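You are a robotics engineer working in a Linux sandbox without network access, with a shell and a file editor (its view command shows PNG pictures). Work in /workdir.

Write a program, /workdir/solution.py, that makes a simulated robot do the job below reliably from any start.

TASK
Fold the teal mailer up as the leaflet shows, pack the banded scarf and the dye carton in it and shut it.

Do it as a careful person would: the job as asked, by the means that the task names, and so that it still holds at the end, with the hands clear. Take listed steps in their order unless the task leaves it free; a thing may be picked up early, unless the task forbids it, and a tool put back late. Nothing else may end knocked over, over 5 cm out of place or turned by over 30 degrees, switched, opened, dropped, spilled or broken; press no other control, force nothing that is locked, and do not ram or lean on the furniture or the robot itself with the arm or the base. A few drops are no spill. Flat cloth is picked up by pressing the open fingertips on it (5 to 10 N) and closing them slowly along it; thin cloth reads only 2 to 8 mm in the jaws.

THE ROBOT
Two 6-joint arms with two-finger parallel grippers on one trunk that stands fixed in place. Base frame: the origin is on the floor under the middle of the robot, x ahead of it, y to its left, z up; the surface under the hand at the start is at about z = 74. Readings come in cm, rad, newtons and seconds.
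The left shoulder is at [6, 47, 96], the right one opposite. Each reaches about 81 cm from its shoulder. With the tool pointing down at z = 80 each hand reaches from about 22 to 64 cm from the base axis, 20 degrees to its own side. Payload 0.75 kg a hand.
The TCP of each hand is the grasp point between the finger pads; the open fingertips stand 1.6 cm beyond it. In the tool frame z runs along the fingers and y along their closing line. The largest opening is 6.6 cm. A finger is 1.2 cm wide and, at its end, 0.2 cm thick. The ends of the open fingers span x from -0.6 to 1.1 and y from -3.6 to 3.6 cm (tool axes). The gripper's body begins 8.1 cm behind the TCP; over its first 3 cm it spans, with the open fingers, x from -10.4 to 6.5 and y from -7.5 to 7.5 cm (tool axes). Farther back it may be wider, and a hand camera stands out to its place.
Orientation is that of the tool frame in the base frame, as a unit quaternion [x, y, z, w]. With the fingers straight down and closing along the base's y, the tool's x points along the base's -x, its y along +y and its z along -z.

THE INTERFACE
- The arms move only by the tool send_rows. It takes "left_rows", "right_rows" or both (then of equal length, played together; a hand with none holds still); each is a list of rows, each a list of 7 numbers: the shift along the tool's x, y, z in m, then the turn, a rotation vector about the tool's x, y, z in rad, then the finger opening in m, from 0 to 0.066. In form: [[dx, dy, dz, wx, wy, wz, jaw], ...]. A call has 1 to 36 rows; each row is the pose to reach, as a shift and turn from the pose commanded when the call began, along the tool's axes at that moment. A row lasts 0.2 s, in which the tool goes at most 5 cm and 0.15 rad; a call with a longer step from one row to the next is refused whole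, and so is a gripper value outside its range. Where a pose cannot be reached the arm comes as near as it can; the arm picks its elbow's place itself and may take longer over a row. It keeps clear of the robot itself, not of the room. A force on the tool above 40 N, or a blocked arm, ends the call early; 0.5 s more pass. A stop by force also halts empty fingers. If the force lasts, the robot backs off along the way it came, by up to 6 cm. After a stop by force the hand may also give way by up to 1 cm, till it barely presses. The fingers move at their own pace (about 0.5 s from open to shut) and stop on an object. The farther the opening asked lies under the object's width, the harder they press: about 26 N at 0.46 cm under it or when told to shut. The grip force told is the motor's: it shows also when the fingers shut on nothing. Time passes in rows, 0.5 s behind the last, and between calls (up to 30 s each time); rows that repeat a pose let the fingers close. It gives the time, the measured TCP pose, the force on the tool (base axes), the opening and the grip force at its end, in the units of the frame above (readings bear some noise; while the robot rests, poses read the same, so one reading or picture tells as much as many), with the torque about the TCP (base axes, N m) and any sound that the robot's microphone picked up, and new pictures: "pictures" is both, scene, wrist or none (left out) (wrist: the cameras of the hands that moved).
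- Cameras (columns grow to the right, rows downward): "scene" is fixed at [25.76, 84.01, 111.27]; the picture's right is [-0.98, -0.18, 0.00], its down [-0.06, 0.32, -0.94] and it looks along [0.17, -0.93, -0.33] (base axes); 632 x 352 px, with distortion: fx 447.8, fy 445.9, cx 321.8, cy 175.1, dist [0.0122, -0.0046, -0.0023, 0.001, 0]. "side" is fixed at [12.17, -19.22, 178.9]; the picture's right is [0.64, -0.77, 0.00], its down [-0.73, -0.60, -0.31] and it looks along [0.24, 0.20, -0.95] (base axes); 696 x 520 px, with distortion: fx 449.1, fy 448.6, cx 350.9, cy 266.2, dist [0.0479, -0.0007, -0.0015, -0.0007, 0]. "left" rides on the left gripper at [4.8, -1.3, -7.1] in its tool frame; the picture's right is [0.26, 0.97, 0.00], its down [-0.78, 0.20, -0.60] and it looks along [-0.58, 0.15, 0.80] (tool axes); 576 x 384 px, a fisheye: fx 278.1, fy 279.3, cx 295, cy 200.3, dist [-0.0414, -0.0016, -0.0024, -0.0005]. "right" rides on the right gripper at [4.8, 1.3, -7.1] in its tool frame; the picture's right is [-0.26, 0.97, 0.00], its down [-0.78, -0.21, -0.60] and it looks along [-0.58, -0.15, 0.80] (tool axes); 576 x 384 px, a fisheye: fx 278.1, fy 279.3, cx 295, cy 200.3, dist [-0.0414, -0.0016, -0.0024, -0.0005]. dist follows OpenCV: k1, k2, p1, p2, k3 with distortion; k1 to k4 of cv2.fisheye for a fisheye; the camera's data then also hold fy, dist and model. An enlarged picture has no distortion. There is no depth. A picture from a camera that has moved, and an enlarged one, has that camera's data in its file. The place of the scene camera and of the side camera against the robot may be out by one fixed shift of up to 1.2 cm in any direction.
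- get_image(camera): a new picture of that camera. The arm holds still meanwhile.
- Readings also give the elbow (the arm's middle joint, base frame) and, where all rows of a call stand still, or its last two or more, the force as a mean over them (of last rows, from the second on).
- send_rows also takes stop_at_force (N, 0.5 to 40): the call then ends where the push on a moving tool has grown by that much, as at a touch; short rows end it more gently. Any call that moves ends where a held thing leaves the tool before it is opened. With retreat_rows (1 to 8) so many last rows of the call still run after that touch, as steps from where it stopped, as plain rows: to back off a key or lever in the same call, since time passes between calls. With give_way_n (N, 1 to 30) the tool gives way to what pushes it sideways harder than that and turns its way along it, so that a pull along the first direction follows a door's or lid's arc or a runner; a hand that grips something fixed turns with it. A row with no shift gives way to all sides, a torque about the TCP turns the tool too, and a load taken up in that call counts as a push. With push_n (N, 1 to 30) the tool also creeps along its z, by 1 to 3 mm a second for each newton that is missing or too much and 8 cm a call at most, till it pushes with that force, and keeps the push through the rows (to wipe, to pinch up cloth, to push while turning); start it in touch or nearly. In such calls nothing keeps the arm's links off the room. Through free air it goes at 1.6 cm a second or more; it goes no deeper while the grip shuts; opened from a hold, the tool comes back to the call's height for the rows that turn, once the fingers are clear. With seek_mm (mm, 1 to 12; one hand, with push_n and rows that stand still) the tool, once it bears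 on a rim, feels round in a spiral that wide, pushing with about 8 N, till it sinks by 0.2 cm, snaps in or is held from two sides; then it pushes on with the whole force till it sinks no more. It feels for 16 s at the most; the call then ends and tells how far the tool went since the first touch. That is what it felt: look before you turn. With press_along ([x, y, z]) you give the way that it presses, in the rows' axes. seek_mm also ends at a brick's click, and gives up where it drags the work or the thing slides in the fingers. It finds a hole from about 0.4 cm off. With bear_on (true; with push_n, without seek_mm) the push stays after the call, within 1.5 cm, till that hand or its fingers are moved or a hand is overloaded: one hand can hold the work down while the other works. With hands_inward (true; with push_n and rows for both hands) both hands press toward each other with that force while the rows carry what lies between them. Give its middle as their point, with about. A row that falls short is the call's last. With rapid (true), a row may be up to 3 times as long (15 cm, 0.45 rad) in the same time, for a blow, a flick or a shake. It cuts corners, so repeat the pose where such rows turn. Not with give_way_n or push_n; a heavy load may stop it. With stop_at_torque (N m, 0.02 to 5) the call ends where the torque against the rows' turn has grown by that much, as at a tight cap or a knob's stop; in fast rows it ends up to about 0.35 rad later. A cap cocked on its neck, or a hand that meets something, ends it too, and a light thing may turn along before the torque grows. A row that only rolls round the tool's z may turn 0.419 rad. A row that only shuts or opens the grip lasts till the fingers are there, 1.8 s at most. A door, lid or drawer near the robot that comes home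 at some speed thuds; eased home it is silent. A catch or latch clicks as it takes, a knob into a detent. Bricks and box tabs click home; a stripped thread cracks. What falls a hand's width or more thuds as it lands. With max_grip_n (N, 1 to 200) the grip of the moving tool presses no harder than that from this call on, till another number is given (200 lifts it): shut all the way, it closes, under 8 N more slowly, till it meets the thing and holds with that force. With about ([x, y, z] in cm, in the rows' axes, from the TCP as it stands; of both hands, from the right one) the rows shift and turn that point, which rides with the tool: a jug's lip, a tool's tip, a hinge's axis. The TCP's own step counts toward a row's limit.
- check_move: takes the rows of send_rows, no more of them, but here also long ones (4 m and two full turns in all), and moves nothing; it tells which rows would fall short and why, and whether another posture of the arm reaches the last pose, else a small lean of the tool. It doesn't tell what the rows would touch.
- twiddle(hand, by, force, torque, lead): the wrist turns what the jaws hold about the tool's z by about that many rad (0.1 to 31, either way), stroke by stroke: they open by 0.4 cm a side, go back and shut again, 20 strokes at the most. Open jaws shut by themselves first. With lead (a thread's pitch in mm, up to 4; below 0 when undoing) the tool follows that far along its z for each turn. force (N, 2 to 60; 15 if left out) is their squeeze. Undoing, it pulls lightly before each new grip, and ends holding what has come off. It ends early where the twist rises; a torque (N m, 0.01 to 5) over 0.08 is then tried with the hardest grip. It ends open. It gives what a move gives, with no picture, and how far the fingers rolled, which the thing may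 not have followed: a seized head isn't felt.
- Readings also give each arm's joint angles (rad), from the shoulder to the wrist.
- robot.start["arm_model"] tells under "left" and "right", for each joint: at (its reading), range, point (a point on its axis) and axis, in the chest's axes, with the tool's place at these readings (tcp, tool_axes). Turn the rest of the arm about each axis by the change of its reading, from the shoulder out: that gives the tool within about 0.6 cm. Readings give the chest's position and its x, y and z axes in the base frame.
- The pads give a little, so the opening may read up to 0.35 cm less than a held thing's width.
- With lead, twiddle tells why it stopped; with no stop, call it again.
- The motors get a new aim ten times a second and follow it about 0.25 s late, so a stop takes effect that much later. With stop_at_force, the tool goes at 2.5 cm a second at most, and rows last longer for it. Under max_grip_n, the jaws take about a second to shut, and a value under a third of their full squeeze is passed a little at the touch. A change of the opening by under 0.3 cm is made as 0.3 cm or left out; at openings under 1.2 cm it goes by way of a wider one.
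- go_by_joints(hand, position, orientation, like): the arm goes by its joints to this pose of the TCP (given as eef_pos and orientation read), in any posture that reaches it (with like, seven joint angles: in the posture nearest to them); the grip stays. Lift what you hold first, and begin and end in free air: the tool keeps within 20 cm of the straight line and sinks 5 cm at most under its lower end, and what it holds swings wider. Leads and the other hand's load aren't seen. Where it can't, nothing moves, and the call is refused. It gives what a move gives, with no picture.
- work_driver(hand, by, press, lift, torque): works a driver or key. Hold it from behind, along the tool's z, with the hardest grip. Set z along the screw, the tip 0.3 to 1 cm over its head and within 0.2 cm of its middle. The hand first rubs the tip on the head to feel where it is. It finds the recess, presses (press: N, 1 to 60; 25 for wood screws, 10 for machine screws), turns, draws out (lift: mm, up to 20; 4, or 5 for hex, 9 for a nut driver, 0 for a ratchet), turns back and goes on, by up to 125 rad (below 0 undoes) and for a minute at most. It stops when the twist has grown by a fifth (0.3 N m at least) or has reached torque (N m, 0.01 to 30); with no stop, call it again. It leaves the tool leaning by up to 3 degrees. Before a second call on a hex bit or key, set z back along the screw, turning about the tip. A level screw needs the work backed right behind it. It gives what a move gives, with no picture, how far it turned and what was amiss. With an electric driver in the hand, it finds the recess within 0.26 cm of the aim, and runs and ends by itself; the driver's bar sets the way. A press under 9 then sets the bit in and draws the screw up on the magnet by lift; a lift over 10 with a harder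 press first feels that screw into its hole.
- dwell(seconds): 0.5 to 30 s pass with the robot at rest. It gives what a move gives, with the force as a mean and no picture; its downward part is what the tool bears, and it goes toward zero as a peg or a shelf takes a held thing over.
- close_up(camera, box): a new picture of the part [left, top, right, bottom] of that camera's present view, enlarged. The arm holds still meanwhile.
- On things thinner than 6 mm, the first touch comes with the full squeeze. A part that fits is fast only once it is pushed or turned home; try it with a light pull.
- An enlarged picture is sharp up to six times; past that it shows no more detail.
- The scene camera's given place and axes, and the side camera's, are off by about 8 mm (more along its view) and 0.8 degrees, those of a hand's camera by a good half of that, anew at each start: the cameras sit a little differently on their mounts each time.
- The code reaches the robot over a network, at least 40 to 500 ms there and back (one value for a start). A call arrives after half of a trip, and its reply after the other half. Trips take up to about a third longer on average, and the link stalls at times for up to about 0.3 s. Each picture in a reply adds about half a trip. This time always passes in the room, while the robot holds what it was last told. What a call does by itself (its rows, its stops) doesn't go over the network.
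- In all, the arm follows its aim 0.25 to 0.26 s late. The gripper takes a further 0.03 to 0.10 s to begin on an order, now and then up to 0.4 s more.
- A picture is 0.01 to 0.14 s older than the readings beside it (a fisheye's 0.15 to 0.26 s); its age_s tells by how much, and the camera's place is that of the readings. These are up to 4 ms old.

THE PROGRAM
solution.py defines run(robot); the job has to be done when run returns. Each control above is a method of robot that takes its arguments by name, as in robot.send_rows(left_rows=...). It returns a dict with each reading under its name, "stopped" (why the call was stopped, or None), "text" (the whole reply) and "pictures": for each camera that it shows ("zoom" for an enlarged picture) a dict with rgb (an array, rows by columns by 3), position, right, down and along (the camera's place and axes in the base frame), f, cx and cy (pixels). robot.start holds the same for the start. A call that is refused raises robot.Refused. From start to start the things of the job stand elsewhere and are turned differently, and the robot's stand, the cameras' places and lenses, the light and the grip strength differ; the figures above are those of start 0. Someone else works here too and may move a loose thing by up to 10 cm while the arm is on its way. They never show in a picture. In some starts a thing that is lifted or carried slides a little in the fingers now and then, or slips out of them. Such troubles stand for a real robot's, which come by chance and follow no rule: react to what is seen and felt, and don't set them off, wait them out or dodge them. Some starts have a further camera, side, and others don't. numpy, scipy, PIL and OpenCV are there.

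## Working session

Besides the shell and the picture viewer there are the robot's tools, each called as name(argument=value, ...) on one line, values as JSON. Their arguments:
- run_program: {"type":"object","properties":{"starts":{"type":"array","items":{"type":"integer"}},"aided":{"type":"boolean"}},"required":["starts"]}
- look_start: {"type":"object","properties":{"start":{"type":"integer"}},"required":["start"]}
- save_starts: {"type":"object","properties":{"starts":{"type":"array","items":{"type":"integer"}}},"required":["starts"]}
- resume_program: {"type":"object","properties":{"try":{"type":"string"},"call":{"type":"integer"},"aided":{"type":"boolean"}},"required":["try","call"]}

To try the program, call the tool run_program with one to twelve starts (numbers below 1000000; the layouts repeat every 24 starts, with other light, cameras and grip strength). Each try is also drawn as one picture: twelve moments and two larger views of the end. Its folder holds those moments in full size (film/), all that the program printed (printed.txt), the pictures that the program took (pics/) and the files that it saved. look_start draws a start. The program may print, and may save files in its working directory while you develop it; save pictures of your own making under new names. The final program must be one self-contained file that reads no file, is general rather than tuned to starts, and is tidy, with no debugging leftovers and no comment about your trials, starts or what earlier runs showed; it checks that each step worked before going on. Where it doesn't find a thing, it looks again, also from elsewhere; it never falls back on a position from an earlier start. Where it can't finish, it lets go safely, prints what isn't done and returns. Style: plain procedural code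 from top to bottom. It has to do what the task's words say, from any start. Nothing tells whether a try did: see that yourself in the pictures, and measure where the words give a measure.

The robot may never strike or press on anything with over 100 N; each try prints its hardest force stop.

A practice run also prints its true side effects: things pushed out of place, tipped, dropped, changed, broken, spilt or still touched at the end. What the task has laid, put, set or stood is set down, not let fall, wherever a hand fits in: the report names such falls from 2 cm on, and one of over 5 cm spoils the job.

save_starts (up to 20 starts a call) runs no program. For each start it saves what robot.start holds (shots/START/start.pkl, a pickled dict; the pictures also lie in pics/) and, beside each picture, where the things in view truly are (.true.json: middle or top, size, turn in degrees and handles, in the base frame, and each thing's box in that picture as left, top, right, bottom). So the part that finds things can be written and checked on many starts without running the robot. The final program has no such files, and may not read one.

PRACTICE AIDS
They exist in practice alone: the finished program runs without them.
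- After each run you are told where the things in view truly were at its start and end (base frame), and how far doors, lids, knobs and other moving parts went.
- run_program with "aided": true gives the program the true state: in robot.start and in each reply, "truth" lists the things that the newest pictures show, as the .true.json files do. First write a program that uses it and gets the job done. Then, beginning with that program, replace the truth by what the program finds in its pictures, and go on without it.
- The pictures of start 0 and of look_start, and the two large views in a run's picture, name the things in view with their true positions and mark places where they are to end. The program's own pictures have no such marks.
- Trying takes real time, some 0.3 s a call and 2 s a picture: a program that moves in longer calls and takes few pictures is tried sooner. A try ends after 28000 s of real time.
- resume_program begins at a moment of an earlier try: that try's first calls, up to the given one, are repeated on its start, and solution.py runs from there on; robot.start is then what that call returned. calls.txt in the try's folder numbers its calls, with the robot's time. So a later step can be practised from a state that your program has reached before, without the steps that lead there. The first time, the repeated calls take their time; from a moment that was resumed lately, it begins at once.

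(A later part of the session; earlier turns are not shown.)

run_program(starts=[36,37,38,39,40,41,42,43,44,45,46,47])

```text
start 36: the program ran to its end; ended at 1085 s after 412 calls; force stops 0; side effects: none; picture: runs/077_start36/film.png
truly, at the start (base frame, cm): teal mailer middle [30.5, -0.7, 74.1], turned -66.0 degrees; banded scarf middle [39.9, -28.7, 75.8], turned 24.0 degrees; teal mailer inside top [30.9, -0.5, 74.3], turned -66.0 degrees; dye carton middle [43.3, -38.1, 75.8], turned 15.0 degrees; teal mailer front wall middle [22.5, -4.2, 74.1], turned to 0.0 degrees (shut 90.0, open 0.0); teal mailer back wall middle [38.6, 2.9, 74.1], turned to -0.0 degrees (shut 90.0, open 0.0); teal mailer right outer wall middle [35.6, -12.1, 74.1], turned to -0.0 degrees (shut 90.0, open 0.0); teal mailer left outer wall middle [25.5, 10.8, 74.1], turned to -0.0 degrees (shut 90.0, open 0.0); teal mailer right front ear middle [27.2, -14.7, 74.1], turned to -0.0 degrees (shut 90.0, open 0.0); teal mailer left front ear middle [18.0, 6.4, 74.1], turned to -0.0 degrees (shut 90.0, open 0.0); teal mailer right back ear middle [43.1, -7.7, 74.1], turned to 0.0 degrees (shut 90.0, open 0.0); teal mailer right wall top middle [37.0, -15.3, 74.1], turned to 0.0 degrees (shut 90.0, open 0.0); teal mailer left back ear middle [33.8, 13.3, 74.1], turned to 0.0 degrees (shut 90.0, open 0.0); teal mailer left wall top middle [24.1, 14.0, 74.1], turned to 0.0 degrees (shut 90.0, open 0.0); goods board middle [41.6, -33.4, 74.4], turned 20.0 degrees; teal mailer right inner wall middle [38.4, -18.4, 74.1], turned to 0.0 degrees (shut 90.0, open 0.0)
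truly, at the end (base frame, cm): teal mailer middle [35.7, 5.7, 74.1], turned -88.0 degrees; banded scarf middle [35.4, 5.6, 75.2], turned -90.0 degrees; teal mailer inside top [36.1, 5.7, 74.3], turned -88.0 degrees; dye carton middle [35.1, 5.5, 77.1], turned -90.0 degrees; teal mailer left lid wing middle [41.9, 16.4, 85.9], turned to -0.2 degrees (shut 90.0, open 0.0); teal mailer right lid wing middle [42.6, -4.7, 85.9], turned to -0.1 degrees (shut 90.0, open 0.0); teal mailer left wall top middle [35.5, 14.7, 80.4], turned to 94.7 degrees (shut 90.0, open 0.0); teal mailer right wall top middle [36.0, -3.4, 80.5], turned to 86.3 degrees (shut 90.0, open 0.0); teal mailer left outer wall middle [35.4, 15.0, 77.3], turned to 89.6 degrees (shut 90.0, open 0.0); teal mailer right outer wall middle [36.0, -3.7, 77.3], turned to 89.6 degrees (shut 90.0, open 0.0); teal mailer left inner wall middle [35.5, 14.3, 77.3], turned to 84.6 degrees (shut 90.0, open 0.0); teal mailer right inner wall middle [36.0, -3.0, 77.4], turned to 93.0 degrees (shut 90.0, open 0.0); teal mailer left front ear middle [32.3, 14.5, 77.2], turned to 90.0 degrees (shut 90.0, open 0.0); teal mailer right front ear middle [32.9, -3.4, 77.2], turned to 89.5 degrees (shut 90.0, open 0.0); teal mailer left back ear middle [38.6, 14.7, 77.2], turned to 90.0 degrees (shut 90.0, open 0.0); teal mailer right back ear middle [39.2, -3.2, 77.2], turned to 89.5 degrees (shut 90.0, open 0.0)
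truly, parts that move: teal mailer front wall turns from 90 (shut) to 0 (open) degrees: 0 at the start, 0 to 145.3 on the way, 89.4 at the end; teal mailer back wall turns from 90 (shut) to 0 (open) degrees: -0 at the start, -0.1 to 139.6 on the way, 89.4 at the end; teal mailer right outer wall turns from 90 (shut) to 0 (open) degrees: -0 at the start, -0.1 to 90.6 on the way, 89.6 at the end; teal mailer left outer wall turns from 90 (shut) to 0 (open) degrees: -0 at the start, -0.1 to 90.7 on the way, 89.6 at the end; teal mailer right front ear turns from 90 (shut) to 0 (open) degrees: -0 at the start, -20.1 to 164.3 on the way, 89.5 at the end; teal mailer left front ear turns from 90 (shut) to 0 (open) degrees: -0 at the start, -20.5 to 170.4 on the way, 90 at the end; teal mailer right back ear turns from 90 (shut) to 0 (open) degrees: 0 at the start, -63.3 to 168.4 on the way, 89.5 at the end; teal mailer right wall top turns from 90 (shut) to 0 (open) degrees: 0 at the start, -1 to 98.2 on the way, 86.3 at the end
ERR 1085.2 Can't pickle <class '<run_path>.Pose'>: import of module '<run_path>' failed

start 37: the program ran to its end; ended at 1009 s after 383 calls; force stops 0; side effects: none; picture: runs/077_start37/film.png
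truly, at the start (base frame, cm): teal mailer middle [29.3, 1.9, 74.1], turned -73.0 degrees; banded scarf middle [35.2, -39.4, 75.8], turned -157.0 degrees; teal mailer inside top [29.6, 2.0, 74.3], turned -73.0 degrees; dye carton middle [31.9, -29.9, 75.8], turned -166.0 degrees; teal mailer front wall middle [20.9, -0.6, 74.1], turned to 0.0 degrees (shut 90.0, open 0.0); teal mailer right outer wall middle [32.8, -10.1, 74.1], turned to -0.0 degrees (shut 90.0, open 0.0); teal mailer back wall middle [37.7, 4.4, 74.1], turned to -0.0 degrees (shut 90.0, open 0.0); teal mailer right front ear middle [24.3, -11.6, 74.1], turned to -0.0 degrees (shut 90.0, open 0.0); teal mailer right back ear middle [40.9, -6.6, 74.1], turned to 0.0 degrees (shut 90.0, open 0.0); teal mailer right wall top middle [33.8, -13.4, 74.1], turned to 0.0 degrees (shut 90.0, open 0.0); teal mailer left outer wall middle [25.7, 13.9, 74.1], turned to -0.0 degrees (shut 90.0, open 0.0); teal mailer left front ear middle [17.7, 10.4, 74.1], turned to -0.0 degrees (shut 90.0, open 0.0); teal mailer right inner wall middle [34.8, -16.7, 74.1], turned to 0.0 degrees (shut 90.0, open 0.0); teal mailer left back ear middle [34.3, 15.4, 74.1], turned to 0.0 degrees (shut 90.0, open 0.0); teal mailer lid middle [46.0, 6.9, 74.1], turned to -0.0 degrees (shut 90.0, open 0.0); teal mailer left wall top middle [24.7, 17.2, 74.1], turned to 0.0 degrees (shut 90.0, open 0.0)
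truly, at the end (base frame, cm): teal mailer middle [36.1, 5.7, 74.2], turned -89.0 degrees; banded scarf middle [35.6, 5.7, 75.2], turned 89.0 degrees; teal mailer inside top [36.5, 5.7, 74.3], turned -89.0 degrees; dye carton middle [35.4, 5.2, 77.1], turned 91.0 degrees; teal mailer right lid wing middle [42.5, -4.8, 86.0], turned to 0.0 degrees (shut 90.0, open 0.0); teal mailer left lid wing middle [42.3, 16.3, 86.0], turned to -0.0 degrees (shut 90.0, open 0.0); teal mailer right wall top middle [36.2, -3.4, 80.5], turned to 84.3 degrees (shut 90.0, open 0.0); teal mailer left wall top middle [36.0, 14.7, 80.4], turned to 95.0 degrees (shut 90.0, open 0.0); teal mailer left outer wall middle [36.0, 15.0, 77.3], turned to 89.6 degrees (shut 90.0, open 0.0); teal mailer right outer wall middle [36.2, -3.7, 77.3], turned to 89.6 degrees (shut 90.0, open 0.0); teal mailer right inner wall middle [36.2, -3.0, 77.4], turned to 95.0 degrees (shut 90.0, open 0.0); teal mailer left inner wall middle [36.0, 14.3, 77.3], turned to 85.0 degrees (shut 90.0, open 0.0); teal mailer left front ear middle [32.8, 14.6, 77.2], turned to 89.5 degrees (shut 90.0, open 0.0); teal mailer right front ear middle [33.0, -3.4, 77.2], turned to 89.5 degrees (shut 90.0, open 0.0); teal mailer left back ear middle [39.2, 14.7, 77.2], turned to 89.5 degrees (shut 90.0, open 0.0); teal mailer right back ear middle [39.4, -3.3, 77.2], turned to 89.5 degrees (shut 90.0, open 0.0)
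truly, parts that move: teal mailer front wall turns from 90 (shut) to 0 (open) degrees: 0 at the start, 0 to 146.6 on the way, 89.3 at the end; teal mailer right outer wall turns from 90 (shut) to 0 (open) degrees: -0 at the start, -0.1 to 90.4 on the way, 89.6 at the end; teal mailer back wall turns from 90 (shut) to 0 (open) degrees: -0 at the start, -0 to 99.3 on the way, 89.2 at the end; teal mailer right front ear turns from 90 (shut) to 0 (open) degrees: -0 at the start, -23.4 to 162.3 on the way, 89.5 at the end; teal mailer right back ear turns from 90 (shut) to 0 (open) degrees: 0 at the start, -42.1 to 169.3 on the way, 89.5 at the end; teal mailer right wall top turns from 90 (shut) to 0 (open) degrees: 0 at the start, -1.1 to 99 on the way, 84.3 at the end; teal mailer left outer wall turns from 90 (shut) to 0 (open) degrees: -0 at the start, -0 to 90.4 on the way, 89.6 at the end; teal mailer left front ear turns from 90 (shut) to 0 (open) degrees: -0 at the start, -23.7 to 167.6 on the way, 89.5 at the end
ERR 1009.3 Can't pickle <class '<run_path>.Pose'>: import of module '<run_path>' failed

start 38: the program ran to its end; ended at 1041 s after 372 calls; force stops 0; side effects: none; picture: runs/077_start38/film.png
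truly, at the start (base frame, cm): teal mailer middle [30.9, 7.3, 74.1], turned -75.0 degrees; banded scarf middle [37.9, -35.6, 75.8], turned 159.0 degrees; teal mailer inside top [31.3, 7.4, 74.3], turned -75.0 degrees; dye carton middle [42.1, -26.5, 75.8], turned 150.0 degrees; teal mailer back wall middle [39.4, 9.7, 74.1], turned to -0.0 degrees (shut 90.0, open 0.0); teal mailer right back ear middle [42.3, -1.5, 74.1], turned to 0.0 degrees (shut 90.0, open 0.0); teal mailer right outer wall middle [34.2, -4.7, 74.1], turned to -0.0 degrees (shut 90.0, open 0.0); teal mailer front wall middle [22.4, 5.0, 74.1], turned to 0.0 degrees (shut 90.0, open 0.0); teal mailer left back ear middle [36.2, 20.7, 74.1], turned to 0.0 degrees (shut 90.0, open 0.0); teal mailer lid middle [47.7, 12.0, 74.1], turned to -0.0 degrees (shut 90.0, open 0.0); teal mailer left outer wall middle [27.5, 19.4, 74.1], turned to -0.0 degrees (shut 90.0, open 0.0); teal mailer right wall top middle [35.2, -8.1, 74.1], turned to 0.0 degrees (shut 90.0, open 0.0); teal mailer right front ear middle [25.6, -6.1, 74.1], turned to -0.0 degrees (shut 90.0, open 0.0); teal mailer right lid wing middle [50.5, 1.8, 74.1], turned to 0.0 degrees (shut 90.0, open 0.0); teal mailer left wall top middle [26.6, 22.7, 74.1], turned to 0.0 degrees (shut 90.0, open 0.0); teal mailer left front ear middle [19.5, 16.1, 74.1], turned to -0.0 degrees (shut 90.0, open 0.0)
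truly, at the end (base frame, cm): teal mailer middle [37.2, 6.7, 74.1], turned -88.0 degrees; banded scarf middle [37.9, -35.6, 75.8], turned 159.0 degrees; teal mailer inside top [37.6, 6.7, 74.3], turned -88.0 degrees; dye carton middle [42.1, -26.5, 75.8], turned 150.0 degrees; teal mailer left lid wing middle [42.8, 17.4, 86.0], turned to -0.2 degrees (shut 90.0, open 0.0); teal mailer right lid wing middle [43.4, -3.7, 86.0], turned to 0.2 degrees (shut 90.0, open 0.0); teal mailer right wall top middle [37.5, -2.3, 80.4], turned to 93.6 degrees (shut 90.0, open 0.0); teal mailer right outer wall middle [37.5, -2.7, 77.3], turned to 89.6 degrees (shut 90.0, open 0.0); teal mailer right front ear middle [34.3, -2.4, 77.2], turned to 89.7 degrees (shut 90.0, open 0.0); teal mailer right inner wall middle [37.5, -2.0, 77.3], turned to 85.7 degrees (shut 90.0, open 0.0); teal mailer left front ear middle [33.7, 15.2, 77.2], turned to 98.8 degrees (shut 90.0, open 0.0); teal mailer right back ear middle [40.7, -2.2, 77.2], turned to 89.7 degrees (shut 90.0, open 0.0); teal mailer left back ear middle [40.2, 15.4, 77.2], turned to 98.7 degrees (shut 90.0, open 0.0); teal mailer left inner wall middle [36.6, 26.1, 74.2], turned to 0.5 degrees (shut 90.0, open 0.0); teal mailer tuck flap middle [43.3, 6.9, 94.2], turned to -0.0 degrees (shut 90.0, open 0.0); teal mailer left wall top middle [36.7, 22.7, 74.2], turned to -0.4 degrees (shut 90.0, open 0.0)
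truly, parts that move: teal mailer back wall turns from 90 (shut) to 0 (open) degrees: -0 at the start, -0 to 138.6 on the way, 88.7 at the end; teal mailer right back ear turns from 90 (shut) to 0 (open) degrees: 0 at the start, -48 to 167.3 on the way, 89.7 at the end; teal mailer right outer wall turns from 90 (shut) to 0 (open) degrees: -0 at the start, -0.1 to 90.4 on the way, 89.6 at the end; teal mailer front wall turns from 90 (shut) to 0 (open) degrees: 0 at the start, 0 to 144.4 on the way, 90 at the end; teal mailer left back ear turns from 90 (shut) to 0 (open) degrees: 0 at the start, -48 to 166 on the way, 98.7 at the end; teal mailer lid turns from 90 (shut) to 0 (open) degrees: -0 at the start, -0.2 to 0.5 on the way, -0.1 at the end; teal mailer left outer wall turns from 90 (shut) to 0 (open) degrees: -0 at the start, -0 to 0.7 on the way, 0.4 at the end; teal mailer right wall top turns from 90 (shut) to 0 (open) degrees: 0 at the start, -1.2 to 98.5 on the way, 93.6 at the end
ERR 1040.3 the right outer panel does not stay folded

start 39: the program ran to its end; ended at 1191 s after 403 calls; force stops 0; side effects: none; picture: runs/077_start39/film.png
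truly, at the start (base frame, cm): teal mailer middle [38.7, 0.9, 74.1], turned -42.0 degrees; banded scarf middle [48.2, -27.9, 75.8], turned -53.0 degrees; teal mailer inside top [38.9, 1.2, 74.3], turned -42.0 degrees; dye carton middle [39.8, -33.4, 75.8], turned -62.0 degrees; goods board middle [44.0, -30.7, 74.4], turned -57.0 degrees; teal mailer right front ear middle [41.4, -13.3, 74.1], turned to -0.0 degrees (shut 90.0, open 0.0); teal mailer right inner wall middle [53.1, -12.1, 74.1], turned to 0.0 degrees (shut 90.0, open 0.0); teal mailer right wall top middle [50.6, -9.8, 74.1], turned to 0.0 degrees (shut 90.0, open 0.0); teal mailer left outer wall middle [29.4, 9.2, 74.1], turned to -0.0 degrees (shut 90.0, open 0.0); teal mailer left wall top middle [26.8, 11.6, 74.1], turned to 0.0 degrees (shut 90.0, open 0.0); teal mailer right outer wall middle [48.0, -7.5, 74.1], turned to -0.0 degrees (shut 90.0, open 0.0); teal mailer left front ear middle [24.3, 2.1, 74.1], turned to -0.0 degrees (shut 90.0, open 0.0); teal mailer left inner wall middle [24.2, 13.8, 74.1], turned to 0.0 degrees (shut 90.0, open 0.0); teal mailer left back ear middle [35.9, 15.0, 74.1], turned to 0.0 degrees (shut 90.0, open 0.0); teal mailer front wall middle [32.8, -5.7, 74.1], turned to 0.0 degrees (shut 90.0, open 0.0); teal mailer back wall middle [44.6, 7.4, 74.1], turned to -0.0 degrees (shut 90.0, open 0.0)
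truly, at the end (base frame, cm): teal mailer middle [36.1, 5.6, 74.1], turned -88.0 degrees; banded scarf middle [35.7, 5.4, 75.2], turned -89.0 degrees; teal mailer inside top [36.5, 5.6, 74.3], turned -88.0 degrees; dye carton middle [35.4, 5.3, 77.1], turned -89.0 degrees; teal mailer left lid wing middle [42.1, 16.2, 86.0], turned to -0.5 degrees (shut 90.0, open 0.0); teal mailer right lid wing middle [42.6, -4.8, 86.0], turned to 0.0 degrees (shut 90.0, open 0.0); teal mailer left wall top middle [35.9, 14.6, 80.4], turned to 93.7 degrees (shut 90.0, open 0.0); teal mailer right wall top middle [36.4, -3.5, 80.5], turned to 86.2 degrees (shut 90.0, open 0.0); teal mailer left outer wall middle [35.9, 14.9, 77.3], turned to 89.6 degrees (shut 90.0, open 0.0); teal mailer right outer wall middle [36.4, -3.8, 77.3], turned to 89.6 degrees (shut 90.0, open 0.0); teal mailer left inner wall middle [35.9, 14.2, 77.3], turned to 85.6 degrees (shut 90.0, open 0.0); teal mailer right inner wall middle [36.4, -3.1, 77.4], turned to 93.2 degrees (shut 90.0, open 0.0); teal mailer left front ear middle [32.7, 14.5, 77.2], turned to 90.0 degrees (shut 90.0, open 0.0); teal mailer right front ear middle [33.2, -3.5, 77.2], turned to 89.5 degrees (shut 90.0, open 0.0); teal mailer tuck flap middle [43.0, 5.7, 94.2], turned to 0.0 degrees (shut 90.0, open 0.0); teal mailer left back ear middle [39.1, 14.6, 77.2], turned to 89.9 degrees (shut 90.0, open 0.0)
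truly, parts that move: teal mailer right front ear turns from 90 (shut) to 0 (open) degrees: -0 at the start, -20.4 to 168.4 on the way, 89.5 at the end; teal mailer right inner wall turns from 90 (shut) to 0 (open) degrees: 0 at the start, 0 to 110.2 on the way, 93.2 at the end; teal mailer right wall top turns from 90 (shut) to 0 (open) degrees: 0 at the start, -1.1 to 98.8 on the way, 86.2 at the end; teal mailer left outer wall turns from 90 (shut) to 0 (open) degrees: -0 at the start, -0.2 to 90.4 on the way, 89.6 at the end; teal mailer left wall top turns from 90 (shut) to 0 (open) degrees: 0 at the start, -0.8 to 99 on the way, 93.7 at the end; teal mailer right outer wall turns from 90 (shut) to 0 (open) degrees: -0 at the start, -0.1 to 90.7 on the way, 89.6 at the end; teal mailer left front ear turns from 90 (shut) to 0 (open) degrees: -0 at the start, -20.7 to 168.3 on the way, 90 at the end; teal mailer left inner wall turns from 90 (shut) to 0 (open) degrees: 0 at the start, 0 to 110.1 on the way, 85.6 at the end
ERR 1190.7 Can't pickle <class '<run_path>.Pose'>: import of module '<run_path>' failed

start 40: the program ran to its end; ended at 1382 s after 436 calls; force stops 1, the hardest at 40 N; side effects: none; picture: runs/077_start40/film.png
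truly, at the start (base frame, cm): teal mailer middle [36.2, 19.1, 74.1], turned -80.0 degrees; banded scarf middle [39.1, -20.8, 75.8], turned 149.0 degrees; teal mailer inside top [36.6, 19.2, 74.3], turned -80.0 degrees; dye carton middle [44.8, -12.6, 75.8], turned 140.0 degrees; teal mailer left back ear middle [42.8, 32.0, 74.1], turned to 0.0 degrees (shut 90.0, open 0.0); teal mailer left lid wing middle [51.6, 32.5, 74.1], turned to 0.0 degrees (shut 90.0, open 0.0); teal mailer back wall middle [44.9, 20.7, 74.1], turned to -0.0 degrees (shut 90.0, open 0.0); goods board middle [42.0, -16.7, 74.4], turned 145.0 degrees; teal mailer lid middle [53.4, 22.1, 74.1], turned to -0.0 degrees (shut 90.0, open 0.0); teal mailer left outer wall middle [34.1, 31.5, 74.1], turned to -0.0 degrees (shut 90.0, open 0.0); teal mailer left wall top middle [33.5, 34.9, 74.1], turned to 0.0 degrees (shut 90.0, open 0.0); teal mailer right inner wall middle [39.5, 0.0, 74.1], turned to 0.0 degrees (shut 90.0, open 0.0); teal mailer left inner wall middle [32.9, 38.3, 74.1], turned to 0.0 degrees (shut 90.0, open 0.0); teal mailer right wall top middle [38.9, 3.4, 74.1], turned to 0.0 degrees (shut 90.0, open 0.0); teal mailer tuck flap middle [61.5, 23.5, 74.1], turned to -0.0 degrees (shut 90.0, open 0.0); teal mailer right front ear middle [29.6, 6.3, 74.1], turned to -0.0 degrees (shut 90.0, open 0.0)
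truly, at the end (base frame, cm): teal mailer middle [36.1, 10.5, 74.1], turned -87.0 degrees; banded scarf middle [35.5, 10.6, 75.2], turned 93.0 degrees; teal mailer inside top [36.5, 10.5, 74.3], turned -87.0 degrees; dye carton middle [35.4, 10.0, 77.1], turned 93.0 degrees; teal mailer right lid wing middle [42.9, 0.3, 86.0], turned to 0.1 degrees (shut 90.0, open 0.0); teal mailer left lid wing middle [41.8, 21.3, 85.9], turned to -0.2 degrees (shut 90.0, open 0.0); teal mailer right wall top middle [36.6, 1.5, 80.5], turned to 83.6 degrees (shut 90.0, open 0.0); teal mailer left wall top middle [35.6, 19.5, 80.4], turned to 93.9 degrees (shut 90.0, open 0.0); teal mailer right outer wall middle [36.6, 1.2, 77.3], turned to 89.6 degrees (shut 90.0, open 0.0); teal mailer left outer wall middle [35.6, 19.8, 77.3], turned to 89.6 degrees (shut 90.0, open 0.0); teal mailer right inner wall middle [36.5, 1.9, 77.4], turned to 95.7 degrees (shut 90.0, open 0.0); teal mailer right front ear middle [33.4, 1.3, 77.2], turned to 89.5 degrees (shut 90.0, open 0.0); teal mailer left inner wall middle [35.6, 19.1, 77.3], turned to 85.4 degrees (shut 90.0, open 0.0); teal mailer left front ear middle [32.5, 19.3, 77.2], turned to 89.8 degrees (shut 90.0, open 0.0); teal mailer right back ear middle [39.7, 1.7, 77.2], turned to 89.5 degrees (shut 90.0, open 0.0); teal mailer left back ear middle [38.8, 19.7, 77.2], turned to 89.8 degrees (shut 90.0, open 0.0)
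truly, parts that move: teal mailer left back ear turns from 90 (shut) to 0 (open) degrees: 0 at the start, -56.9 to 168.5 on the way, 89.8 at the end; teal mailer left lid wing turns from 90 (shut) to 0 (open) degrees: 0 at the start, -0.3 to 0 on the way, -0.2 at the end; teal mailer back wall turns from 90 (shut) to 0 (open) degrees: -0 at the start, -0 to 146.4 on the way, 89.4 at the end; teal mailer lid turns from 90 (shut) to 0 (open) degrees: -0 at the start, -5.2 to 0.4 on the way, -5.1 at the end; teal mailer left outer wall turns from 90 (shut) to 0 (open) degrees: -0 at the start, -0.3 to 90.4 on the way, 89.6 at the end; teal mailer left wall top turns from 90 (shut) to 0 (open) degrees: 0 at the start, -0.7 to 98.6 on the way, 93.9 at the end; teal mailer right inner wall turns from 90 (shut) to 0 (open) degrees: 0 at the start, 0 to 107.4 on the way, 95.7 at the end; teal mailer left inner wall turns from 90 (shut) to 0 (open) degrees: 0 at the start, 0 to 110.2 on the way, 85.4 at the end
ERR 1381.5 Can't pickle <class '<run_path>.Pose'>: import of module '<run_path>' failed

start 41: the program ran to its end; ended at 1190 s after 454 calls; force stops 0; side effects: none; picture: runs/077_start41/film.png
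truly, at the start (base frame, cm): teal mailer middle [39.4, 9.3, 74.1], turned -61.0 degrees; banded scarf middle [52.4, -25.7, 75.8], turned 3.0 degrees; teal mailer inside top [39.8, 9.5, 74.3], turned -61.0 degrees; dye carton middle [52.2, -35.7, 75.8], turned -6.0 degrees; teal mailer front wall middle [31.7, 5.1, 74.1], turned to 0.0 degrees (shut 90.0, open 0.0); teal mailer left front ear middle [26.3, 15.2, 74.1], turned to -0.0 degrees (shut 90.0, open 0.0); teal mailer left outer wall middle [33.4, 20.2, 74.1], turned to -0.0 degrees (shut 90.0, open 0.0); teal mailer back wall middle [47.2, 13.5, 74.1], turned to -0.0 degrees (shut 90.0, open 0.0); teal mailer right front ear middle [37.4, -5.0, 74.1], turned to -0.0 degrees (shut 90.0, open 0.0); teal mailer right outer wall middle [45.4, -1.7, 74.1], turned to -0.0 degrees (shut 90.0, open 0.0); teal mailer left wall top middle [31.8, 23.3, 74.1], turned to 0.0 degrees (shut 90.0, open 0.0); teal mailer left back ear middle [41.5, 23.5, 74.1], turned to 0.0 degrees (shut 90.0, open 0.0); teal mailer left inner wall middle [30.1, 26.3, 74.1], turned to 0.0 degrees (shut 90.0, open 0.0); teal mailer right wall top middle [47.1, -4.8, 74.1], turned to 0.0 degrees (shut 90.0, open 0.0); teal mailer right back ear middle [52.6, 3.3, 74.1], turned to 0.0 degrees (shut 90.0, open 0.0); teal mailer right inner wall middle [48.8, -7.8, 74.1], turned to 0.0 degrees (shut 90.0, open 0.0)
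truly, at the end (base frame, cm): teal mailer middle [35.8, 5.9, 74.1], turned -88.0 degrees; banded scarf middle [35.5, 6.1, 75.2], turned 93.0 degrees; teal mailer inside top [36.2, 6.0, 74.3], turned -88.0 degrees; dye carton middle [35.4, 5.8, 77.1], turned -88.0 degrees; teal mailer right lid wing middle [42.8, -4.3, 85.9], turned to 0.0 degrees (shut 90.0, open 0.0); teal mailer left lid wing middle [42.0, 16.7, 85.9], turned to -0.8 degrees (shut 90.0, open 0.0); teal mailer right wall top middle [36.2, -3.1, 80.4], turned to 91.9 degrees (shut 90.0, open 0.0); teal mailer left wall top middle [35.5, 15.0, 80.4], turned to 93.8 degrees (shut 90.0, open 0.0); teal mailer right outer wall middle [36.2, -3.4, 77.3], turned to 89.6 degrees (shut 90.0, open 0.0); teal mailer left outer wall middle [35.5, 15.3, 77.3], turned to 89.6 degrees (shut 90.0, open 0.0); teal mailer right inner wall middle [36.2, -2.7, 77.3], turned to 87.4 degrees (shut 90.0, open 0.0); teal mailer right front ear middle [33.0, -3.2, 77.2], turned to 89.5 degrees (shut 90.0, open 0.0); teal mailer right back ear middle [39.4, -2.9, 77.2], turned to 89.5 degrees (shut 90.0, open 0.0); teal mailer left inner wall middle [35.5, 14.6, 77.3], turned to 85.5 degrees (shut 90.0, open 0.0); teal mailer left front ear middle [32.3, 14.8, 77.2], turned to 89.5 degrees (shut 90.0, open 0.0); teal mailer tuck flap middle [43.5, 6.2, 94.1], turned to -0.0 degrees (shut 90.0, open 0.0)
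truly, parts that move: teal mailer front wall turns from 90 (shut) to 0 (open) degrees: 0 at the start, 0 to 146.6 on the way, 89.5 at the end; teal mailer left front ear turns from 90 (shut) to 0 (open) degrees: -0 at the start, -23.7 to 166 on the way, 89.5 at the end; teal mailer left outer wall turns from 90 (shut) to 0 (open) degrees: -0 at the start, -0.1 to 90.6 on the way, 89.6 at the end; teal mailer back wall turns from 90 (shut) to 0 (open) degrees: -0 at the start, -0 to 98.8 on the way, 89.3 at the end; teal mailer right front ear turns from 90 (shut) to 0 (open) degrees: -0 at the start, -23.5 to 164.9 on the way, 89.5 at the end; teal mailer right outer wall turns from 90 (shut) to 0 (open) degrees: -0 at the start, -0.1 to 90.7 on the way, 89.6 at the end; teal mailer left wall top turns from 90 (shut) to 0 (open) degrees: 0 at the start, -0.8 to 99.3 on the way, 93.8 at the end; teal mailer left back ear turns from 90 (shut) to 0 (open) degrees: 0 at the start, -34 to 166 on the way, 89.5 at the end
ERR 1190.3 Can't pickle <class '<run_path>.Pose'>: import of module '<run_path>' failed

start 42: the program ran to its end; ended at 1027 s after 395 calls; force stops 0; side effects: none; picture: runs/077_start42/film.png
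truly, at the start (base frame, cm): teal mailer middle [34.1, 5.5, 74.1], turned -66.0 degrees; banded scarf middle [41.8, -39.6, 75.8], turned -99.0 degrees; teal mailer inside top [34.5, 5.7, 74.3], turned -66.0 degrees; dye carton middle [32.1, -37.4, 75.8], turned -108.0 degrees; goods board middle [36.9, -38.5, 74.4], turned -103.0 degrees; teal mailer back wall middle [42.2, 9.0, 74.1], turned to -0.0 degrees (shut 90.0, open 0.0); teal mailer front wall middle [26.1, 2.0, 74.1], turned to 0.0 degrees (shut 90.0, open 0.0); teal mailer left outer wall middle [29.1, 17.0, 74.1], turned to -0.0 degrees (shut 90.0, open 0.0); teal mailer right outer wall middle [39.1, -6.0, 74.1], turned to -0.0 degrees (shut 90.0, open 0.0); teal mailer left back ear middle [37.4, 19.5, 74.1], turned to 0.0 degrees (shut 90.0, open 0.0); teal mailer right back ear middle [46.6, -1.6, 74.1], turned to 0.0 degrees (shut 90.0, open 0.0); teal mailer left front ear middle [21.6, 12.6, 74.1], turned to -0.0 degrees (shut 90.0, open 0.0); teal mailer right front ear middle [30.8, -8.5, 74.1], turned to -0.0 degrees (shut 90.0, open 0.0); teal mailer left wall top middle [27.7, 20.1, 74.1], turned to 0.0 degrees (shut 90.0, open 0.0); teal mailer right wall top middle [40.5, -9.2, 74.1], turned to 0.0 degrees (shut 90.0, open 0.0); teal mailer lid middle [50.1, 12.5, 74.1], turned to -0.0 degrees (shut 90.0, open 0.0)
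truly, at the end (base frame, cm): teal mailer middle [36.2, 5.7, 74.1], turned -88.0 degrees; banded scarf middle [35.8, 5.9, 75.2], turned 93.0 degrees; teal mailer inside top [36.6, 5.7, 74.3], turned -88.0 degrees; dye carton middle [35.6, 5.5, 77.1], turned 92.0 degrees; teal mailer right lid wing middle [43.1, -4.5, 85.9], turned to 0.0 degrees (shut 90.0, open 0.0); teal mailer left lid wing middle [42.3, 16.5, 85.9], turned to -0.8 degrees (shut 90.0, open 0.0); teal mailer right wall top middle [36.6, -3.3, 80.4], turned to 91.6 degrees (shut 90.0, open 0.0); teal mailer left wall top middle [35.9, 14.7, 80.4], turned to 93.8 degrees (shut 90.0, open 0.0); teal mailer left outer wall middle [35.9, 15.1, 77.3], turned to 89.6 degrees (shut 90.0, open 0.0); teal mailer right outer wall middle [36.6, -3.6, 77.3], turned to 89.6 degrees (shut 90.0, open 0.0); teal mailer right inner wall middle [36.6, -2.9, 77.3], turned to 87.8 degrees (shut 90.0, open 0.0); teal mailer left inner wall middle [35.9, 14.4, 77.3], turned to 85.6 degrees (shut 90.0, open 0.0); teal mailer left front ear middle [32.7, 14.6, 77.2], turned to 89.6 degrees (shut 90.0, open 0.0); teal mailer right front ear middle [33.4, -3.4, 77.2], turned to 89.5 degrees (shut 90.0, open 0.0); teal mailer left back ear middle [39.0, 14.8, 77.2], turned to 89.6 degrees (shut 90.0, open 0.0); teal mailer right back ear middle [39.7, -3.2, 77.2], turned to 89.5 degrees (shut 90.0, open 0.0)
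truly, parts that move: teal mailer back wall turns from 90 (shut) to 0 (open) degrees: -0 at the start, -0 to 97.5 on the way, 89.4 at the end; teal mailer front wall turns from 90 (shut) to 0 (open) degrees: 0 at the start, 0 to 143.6 on the way, 89.4 at the end; teal mailer left outer wall turns from 90 (shut) to 0 (open) degrees: -0 at the start, -0.1 to 90.6 on the way, 89.6 at the end; teal mailer right outer wall turns from 90 (shut) to 0 (open) degrees: -0 at the start, -0.1 to 91 on the way, 89.6 at the end; teal mailer left back ear turns from 90 (shut) to 0 (open) degrees: 0 at the start, -27.8 to 166.6 on the way, 89.6 at the end; teal mailer right back ear turns from 90 (shut) to 0 (open) degrees: 0 at the start, -27.8 to 168.1 on the way, 89.5 at the end; teal mailer left front ear turns from 90 (shut) to 0 (open) degrees: -0 at the start, -16.4 to 166.3 on the way, 89.6 at the end; teal mailer right front ear turns from 90 (shut) to 0 (open) degrees: -0 at the start, -14.9 to 164.8 on the way, 89.5 at the end
ERR 1027.2 Can't pickle <class '<run_path>.Pose'>: import of module '<run_path>' failed

start 43: the program ran to its end; ended at 73 s after 34 calls; force stops 0; side effects: none; picture: runs/077_start43/film.png
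truly, at the start (base frame, cm): teal mailer middle [37.2, 11.3, 74.1], turned -69.0 degrees; banded scarf middle [40.8, -25.7, 75.8], turned 113.0 degrees; teal mailer inside top [37.6, 11.4, 74.3], turned -69.0 degrees; dye carton middle [50.2, -22.4, 75.8], turned 104.0 degrees; goods board middle [45.5, -24.0, 74.4], turned 109.0 degrees; teal mailer front wall middle [29.0, 8.2, 74.1], turned to 0.0 degrees (shut 90.0, open 0.0); teal mailer left front ear middle [25.1, 19.0, 74.1], turned to -0.0 degrees (shut 90.0, open 0.0); teal mailer left outer wall middle [32.8, 23.0, 74.1], turned to -0.0 degrees (shut 90.0, open 0.0); teal mailer back wall middle [45.5, 14.4, 74.1], turned to -0.0 degrees (shut 90.0, open 0.0); teal mailer right front ear middle [33.2, -2.5, 74.1], turned to -0.0 degrees (shut 90.0, open 0.0); teal mailer right outer wall middle [41.6, -0.4, 74.1], turned to -0.0 degrees (shut 90.0, open 0.0); teal mailer left wall top middle [31.6, 26.2, 74.1], turned to 0.0 degrees (shut 90.0, open 0.0); teal mailer right inner wall middle [44.1, -6.9, 74.1], turned to 0.0 degrees (shut 90.0, open 0.0); teal mailer left back ear middle [41.3, 25.1, 74.1], turned to 0.0 degrees (shut 90.0, open 0.0); teal mailer right wall top middle [42.9, -3.7, 74.1], turned to 0.0 degrees (shut 90.0, open 0.0); teal mailer right back ear middle [49.4, 3.6, 74.1], turned to 0.0 degrees (shut 90.0, open 0.0)
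truly, at the end (base frame, cm): teal mailer middle [37.2, 11.3, 74.1], turned -69.0 degrees; banded scarf middle [40.8, -25.7, 75.8], turned 113.0 degrees; teal mailer inside top [37.6, 11.4, 74.3], turned -69.0 degrees; dye carton middle [50.2, -22.4, 75.8], turned 104.0 degrees; teal mailer left outer wall middle [32.8, 23.0, 74.1], turned to -0.0 degrees (shut 90.0, open 0.0); teal mailer left back ear middle [41.3, 25.1, 74.1], turned to 0.0 degrees (shut 90.0, open 0.0); teal mailer left wall top middle [31.6, 26.2, 74.1], turned to 0.0 degrees (shut 90.0, open 0.0); teal mailer left inner wall middle [30.4, 29.5, 74.1], turned to 0.0 degrees (shut 90.0, open 0.0); teal mailer left front ear middle [25.1, 19.0, 74.1], turned to -0.0 degrees (shut 90.0, open 0.0); teal mailer right front ear middle [33.2, -2.5, 74.1], turned to -0.0 degrees (shut 90.0, open 0.0); teal mailer right inner wall middle [44.1, -6.9, 74.1], turned to 0.0 degrees (shut 90.0, open 0.0); teal mailer back wall middle [45.5, 14.4, 74.1], turned to -0.0 degrees (shut 90.0, open 0.0); teal mailer left lid wing middle [49.9, 27.3, 74.1], turned to 0.0 degrees (shut 90.0, open 0.0); teal mailer right wall top middle [42.9, -3.7, 74.1], turned to 0.0 degrees (shut 90.0, open 0.0); teal mailer right outer wall middle [41.6, -0.4, 74.1], turned to -0.0 degrees (shut 90.0, open 0.0); goods board middle [45.5, -24.0, 74.4], turned 109.0 degrees
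truly, parts that move: teal mailer front wall turns from 90 (shut) to 0 (open) degrees: 0 at the start, 0 to 0 on the way, 0 at the end; teal mailer left front ear turns from 90 (shut) to 0 (open) degrees: -0 at the start, -0 to -0 on the way, -0 at the end; teal mailer left outer wall turns from 90 (shut) to 0 (open) degrees: -0 at the start, -0 to -0 on the way, -0 at the end; teal mailer back wall turns from 90 (shut) to 0 (open) degrees: -0 at the start, -0 to -0 on the way, -0 at the end; teal mailer right front ear turns from 90 (shut) to 0 (open) degrees: -0 at the start, -0 to -0 on the way, -0 at the end; teal mailer right outer wall turns from 90 (shut) to 0 (open) degrees: -0 at the start, -0 to -0 on the way, -0 at the end; teal mailer left wall top turns from 90 (shut) to 0 (open) degrees: 0 at the start, 0 to 0 on the way, 0 at the end; teal mailer right inner wall turns from 90 (shut) to 0 (open) degrees: 0 at the start, 0 to 0 on the way, 0 at the end
ERR 72.2 the hands cannot be placed against the mailer

start 44: the program ran to its end; ended at 1048 s after 405 calls; force stops 0; side effects: none; picture: runs/077_start44/film.png
truly, at the start (base frame, cm): teal mailer middle [34.5, 1.5, 74.1], turned -65.0 degrees; banded scarf middle [40.5, -34.2, 75.8], turned 97.0 degrees; teal mailer inside top [34.9, 1.6, 74.3], turned -65.0 degrees; dye carton middle [50.5, -33.7, 75.8], turned 88.0 degrees; teal mailer back wall middle [42.5, 5.2, 74.1], turned to -0.0 degrees (shut 90.0, open 0.0); teal mailer front wall middle [26.6, -2.3, 74.1], turned to 0.0 degrees (shut 90.0, open 0.0); teal mailer right outer wall middle [39.8, -9.9, 74.1], turned to -0.0 degrees (shut 90.0, open 0.0); goods board middle [45.5, -33.9, 74.4], turned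 93.0 degrees; teal mailer right back ear middle [47.3, -5.3, 74.1], turned to 0.0 degrees (shut 90.0, open 0.0); teal mailer left outer wall middle [29.2, 12.8, 74.1], turned to -0.0 degrees (shut 90.0, open 0.0); teal mailer right front ear middle [31.6, -12.6, 74.1], turned to -0.0 degrees (shut 90.0, open 0.0); teal mailer right wall top middle [41.3, -13.0, 74.1], turned to 0.0 degrees (shut 90.0, open 0.0); teal mailer left back ear middle [37.5, 15.5, 74.1], turned to 0.0 degrees (shut 90.0, open 0.0); teal mailer left front ear middle [21.8, 8.2, 74.1], turned to -0.0 degrees (shut 90.0, open 0.0); teal mailer lid middle [50.3, 8.9, 74.1], turned to -0.0 degrees (shut 90.0, open 0.0); teal mailer left wall top middle [27.7, 15.9, 74.1], turned to 0.0 degrees (shut 90.0, open 0.0)
truly, at the end (base frame, cm): teal mailer middle [36.7, 5.5, 74.1], turned -87.0 degrees; banded scarf middle [36.4, 5.5, 75.2], turned -88.0 degrees; teal mailer inside top [37.1, 5.5, 74.3], turned -87.0 degrees; dye carton middle [36.1, 5.3, 77.1], turned -86.0 degrees; teal mailer right lid wing middle [43.7, -4.7, 85.9], turned to 0.0 degrees (shut 90.0, open 0.0); teal mailer left lid wing middle [42.7, 16.3, 85.9], turned to -0.8 degrees (shut 90.0, open 0.0); teal mailer right wall top middle [37.1, -3.5, 80.5], turned to 90.4 degrees (shut 90.0, open 0.0); teal mailer left wall top middle [36.3, 14.5, 80.4], turned to 93.6 degrees (shut 90.0, open 0.0); teal mailer right outer wall middle [37.2, -3.9, 77.3], turned to 89.6 degrees (shut 90.0, open 0.0); teal mailer left outer wall middle [36.3, 14.8, 77.3], turned to 89.6 degrees (shut 90.0, open 0.0); teal mailer right inner wall middle [37.1, -3.1, 77.3], turned to 88.9 degrees (shut 90.0, open 0.0); teal mailer left inner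 wall middle [36.3, 14.1, 77.3], turned to 85.8 degrees (shut 90.0, open 0.0); teal mailer right front ear middle [34.0, -3.7, 77.2], turned to 89.5 degrees (shut 90.0, open 0.0); teal mailer left front ear middle [33.1, 14.3, 77.2], turned to 90.0 degrees (shut 90.0, open 0.0); teal mailer right back ear middle [40.3, -3.4, 77.2], turned to 89.5 degrees (shut 90.0, open 0.0); teal mailer left back ear middle [39.5, 14.6, 77.2], turned to 90.0 degrees (shut 90.0, open 0.0)
truly, parts that move: teal mailer back wall turns from 90 (shut) to 0 (open) degrees: -0 at the start, -0 to 99.4 on the way, 89.3 at the end; teal mailer front wall turns from 90 (shut) to 0 (open) degrees: 0 at the start, 0 to 144.8 on the way, 89.4 at the end; teal mailer right outer wall turns from 90 (shut) to 0 (open) degrees: -0 at the start, -0.1 to 90.8 on the way, 89.6 at the end; teal mailer right back ear turns from 90 (shut) to 0 (open) degrees: 0 at the start, -37.5 to 171 on the way, 89.5 at the end; teal mailer left outer wall turns from 90 (shut) to 0 (open) degrees: -0 at the start, -0 to 90.4 on the way, 89.6 at the end; teal mailer right front ear turns from 90 (shut) to 0 (open) degrees: -0 at the start, -18.6 to 161.4 on the way, 89.5 at the end; teal mailer right wall top turns from 90 (shut) to 0 (open) degrees: 0 at the start, -1 to 98.7 on the way, 90.4 at the end; teal mailer left back ear turns from 90 (shut) to 0 (open) degrees: 0 at the start, -37.5 to 164.7 on the way, 90 at the end
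ERR 1048.0 Can't pickle <class '<run_path>.Pose'>: import of module '<run_path>' failed

start 45: the program ran to its end; ended at 1133 s after 408 calls; force stops 0; side effects: none; picture: runs/077_start45/film.png
truly, at the start (base frame, cm): teal mailer middle [29.4, 6.1, 74.1], turned -63.0 degrees; banded scarf middle [40.9, -29.1, 75.8], turned 39.0 degrees; teal mailer inside top [29.7, 6.3, 74.3], turned -63.0 degrees; dye carton middle [46.6, -37.3, 75.8], turned 30.0 degrees; teal mailer back wall middle [37.2, 10.1, 74.1], turned to -0.0 degrees (shut 90.0, open 0.0); teal mailer right back ear middle [42.3, -0.3, 74.1], turned to 0.0 degrees (shut 90.0, open 0.0); teal mailer right outer wall middle [35.0, -5.0, 74.1], turned to -0.0 degrees (shut 90.0, open 0.0); teal mailer right wall top middle [36.5, -8.2, 74.1], turned to 0.0 degrees (shut 90.0, open 0.0); teal mailer front wall middle [21.5, 2.2, 74.1], turned to 0.0 degrees (shut 90.0, open 0.0); teal mailer lid middle [44.9, 14.0, 74.1], turned to -0.0 degrees (shut 90.0, open 0.0); teal mailer right front ear middle [26.8, -8.0, 74.1], turned to -0.0 degrees (shut 90.0, open 0.0); teal mailer right lid wing middle [49.7, 4.6, 74.1], turned to 0.0 degrees (shut 90.0, open 0.0); teal mailer right inner wall middle [38.1, -11.2, 74.1], turned to 0.0 degrees (shut 90.0, open 0.0); teal mailer left back ear middle [31.9, 20.3, 74.1], turned to 0.0 degrees (shut 90.0, open 0.0); teal mailer left outer wall middle [23.7, 17.3, 74.1], turned to -0.0 degrees (shut 90.0, open 0.0); teal mailer left lid wing middle [40.3, 23.4, 74.1], turned to 0.0 degrees (shut 90.0, open 0.0)
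truly, at the end (base frame, cm): teal mailer middle [37.5, 6.8, 74.1], turned -86.0 degrees; banded scarf middle [37.2, 6.5, 75.2], turned -86.0 degrees; teal mailer inside top [37.9, 6.8, 74.3], turned -86.0 degrees; dye carton middle [36.9, 6.3, 77.1], turned -88.0 degrees; teal mailer left lid wing middle [42.9, 17.7, 86.0], turned to -0.7 degrees (shut 90.0, open 0.0); teal mailer right lid wing middle [44.5, -3.3, 86.0], turned to 0.0 degrees (shut 90.0, open 0.0); teal mailer right wall top middle [38.2, -2.2, 80.4], turned to 91.8 degrees (shut 90.0, open 0.0); teal mailer left wall top middle [36.8, 15.8, 80.4], turned to 93.3 degrees (shut 90.0, open 0.0); teal mailer right outer wall middle [38.2, -2.6, 77.3], turned to 89.6 degrees (shut 90.0, open 0.0); teal mailer left outer wall middle [36.8, 16.1, 77.3], turned to 89.6 degrees (shut 90.0, open 0.0); teal mailer right inner wall middle [38.2, -1.8, 77.3], turned to 87.6 degrees (shut 90.0, open 0.0); teal mailer right front ear middle [35.0, -2.5, 77.2], turned to 89.5 degrees (shut 90.0, open 0.0); teal mailer left inner wall middle [36.9, 15.4, 77.3], turned to 86.0 degrees (shut 90.0, open 0.0); teal mailer left front ear middle [33.7, 15.5, 77.2], turned to 90.0 degrees (shut 90.0, open 0.0); teal mailer right back ear middle [41.4, -2.0, 77.2], turned to 89.5 degrees (shut 90.0, open 0.0); teal mailer left back ear middle [40.0, 16.0, 77.2], turned to 90.0 degrees (shut 90.0, open 0.0)
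truly, parts that move: teal mailer back wall turns from 90 (shut) to 0 (open) degrees: -0 at the start, -0.1 to 99.3 on the way, 89.4 at the end; teal mailer right back ear turns from 90 (shut) to 0 (open) degrees: 0 at the start, -57.1 to 167 on the way, 89.5 at the end; teal mailer right outer wall turns from 90 (shut) to 0 (open) degrees: -0 at the start, -0.1 to 90.6 on the way, 89.6 at the end; teal mailer right wall top turns from 90 (shut) to 0 (open) degrees: 0 at the start, -1 to 98.7 on the way, 91.8 at the end; teal mailer front wall turns from 90 (shut) to 0 (open) degrees: 0 at the start, 0 to 144.9 on the way, 89.4 at the end; teal mailer lid turns from 90 (shut) to 0 (open) degrees: -0 at the start, -4 to 0.4 on the way, -4 at the end; teal mailer right front ear turns from 90 (shut) to 0 (open) degrees: -0 at the start, -18.8 to 165.2 on the way, 89.5 at the end; teal mailer right lid wing turns from 90 (shut) to 0 (open) degrees: 0 at the start, 0 to 0 on the way, 0 at the end
ERR 1132.2 Can't pickle <class '<run_path>.Pose'>: import of module '<run_path>' failed

start 46: the program ran to its end; ended at 1334 s after 466 calls; force stops 1, the hardest at 40 N; side effects: none; picture: runs/077_start46/film.png
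truly, at the start (base frame, cm): teal mailer middle [37.0, 20.3, 74.1], turned -53.0 degrees; banded scarf middle [45.4, -20.6, 75.8], turned -4.0 degrees; teal mailer inside top [37.3, 20.5, 74.3], turned -53.0 degrees; dye carton middle [43.9, -30.5, 75.8], turned -13.0 degrees; teal mailer front wall middle [30.0, 14.9, 74.1], turned to 0.0 degrees (shut 90.0, open 0.0); teal mailer right front ear middle [37.1, 5.9, 74.1], turned to -0.0 degrees (shut 90.0, open 0.0); teal mailer right outer wall middle [44.6, 10.3, 74.1], turned to -0.0 degrees (shut 90.0, open 0.0); teal mailer left front ear middle [23.1, 24.1, 74.1], turned to -0.0 degrees (shut 90.0, open 0.0); teal mailer right wall top middle [46.7, 7.6, 74.1], turned to 0.0 degrees (shut 90.0, open 0.0); teal mailer back wall middle [44.0, 25.6, 74.1], turned to -0.0 degrees (shut 90.0, open 0.0); teal mailer left outer wall middle [29.4, 30.2, 74.1], turned to -0.0 degrees (shut 90.0, open 0.0); teal mailer right inner wall middle [48.8, 4.8, 74.1], turned to 0.0 degrees (shut 90.0, open 0.0); teal mailer right back ear middle [50.8, 16.4, 74.1], turned to 0.0 degrees (shut 90.0, open 0.0); teal mailer left wall top middle [27.3, 33.0, 74.1], turned to 0.0 degrees (shut 90.0, open 0.0); goods board middle [44.6, -25.6, 74.4], turned -8.0 degrees; teal mailer left back ear middle [36.9, 34.7, 74.1], turned to 0.0 degrees (shut 90.0, open 0.0)
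truly, at the end (base frame, cm): teal mailer middle [36.1, 5.8, 74.1], turned -88.0 degrees; banded scarf middle [35.8, 5.7, 75.2], turned -88.0 degrees; teal mailer inside top [36.5, 5.8, 74.3], turned -88.0 degrees; dye carton middle [35.5, 5.4, 77.1], turned -88.0 degrees; teal mailer left lid wing middle [42.1, 16.6, 85.9], turned to -0.2 degrees (shut 90.0, open 0.0); teal mailer right lid wing middle [43.0, -4.4, 85.9], turned to 0.0 degrees (shut 90.0, open 0.0); teal mailer left wall top middle [35.7, 14.8, 80.4], turned to 93.8 degrees (shut 90.0, open 0.0); teal mailer right wall top middle [36.5, -3.2, 80.4], turned to 92.3 degrees (shut 90.0, open 0.0); teal mailer left outer wall middle [35.7, 15.2, 77.3], turned to 89.6 degrees (shut 90.0, open 0.0); teal mailer right outer wall middle [36.5, -3.5, 77.3], turned to 89.6 degrees (shut 90.0, open 0.0); teal mailer left inner wall middle [35.8, 14.5, 77.3], turned to 85.5 degrees (shut 90.0, open 0.0); teal mailer left front ear middle [32.6, 14.7, 77.2], turned to 90.0 degrees (shut 90.0, open 0.0); teal mailer right inner wall middle [36.5, -2.8, 77.3], turned to 87.1 degrees (shut 90.0, open 0.0); teal mailer right front ear middle [33.3, -3.3, 77.2], turned to 89.5 degrees (shut 90.0, open 0.0); teal mailer left back ear middle [38.9, 14.9, 77.2], turned to 90.0 degrees (shut 90.0, open 0.0); teal mailer right back ear middle [39.7, -3.0, 77.2], turned to 89.5 degrees (shut 90.0, open 0.0)
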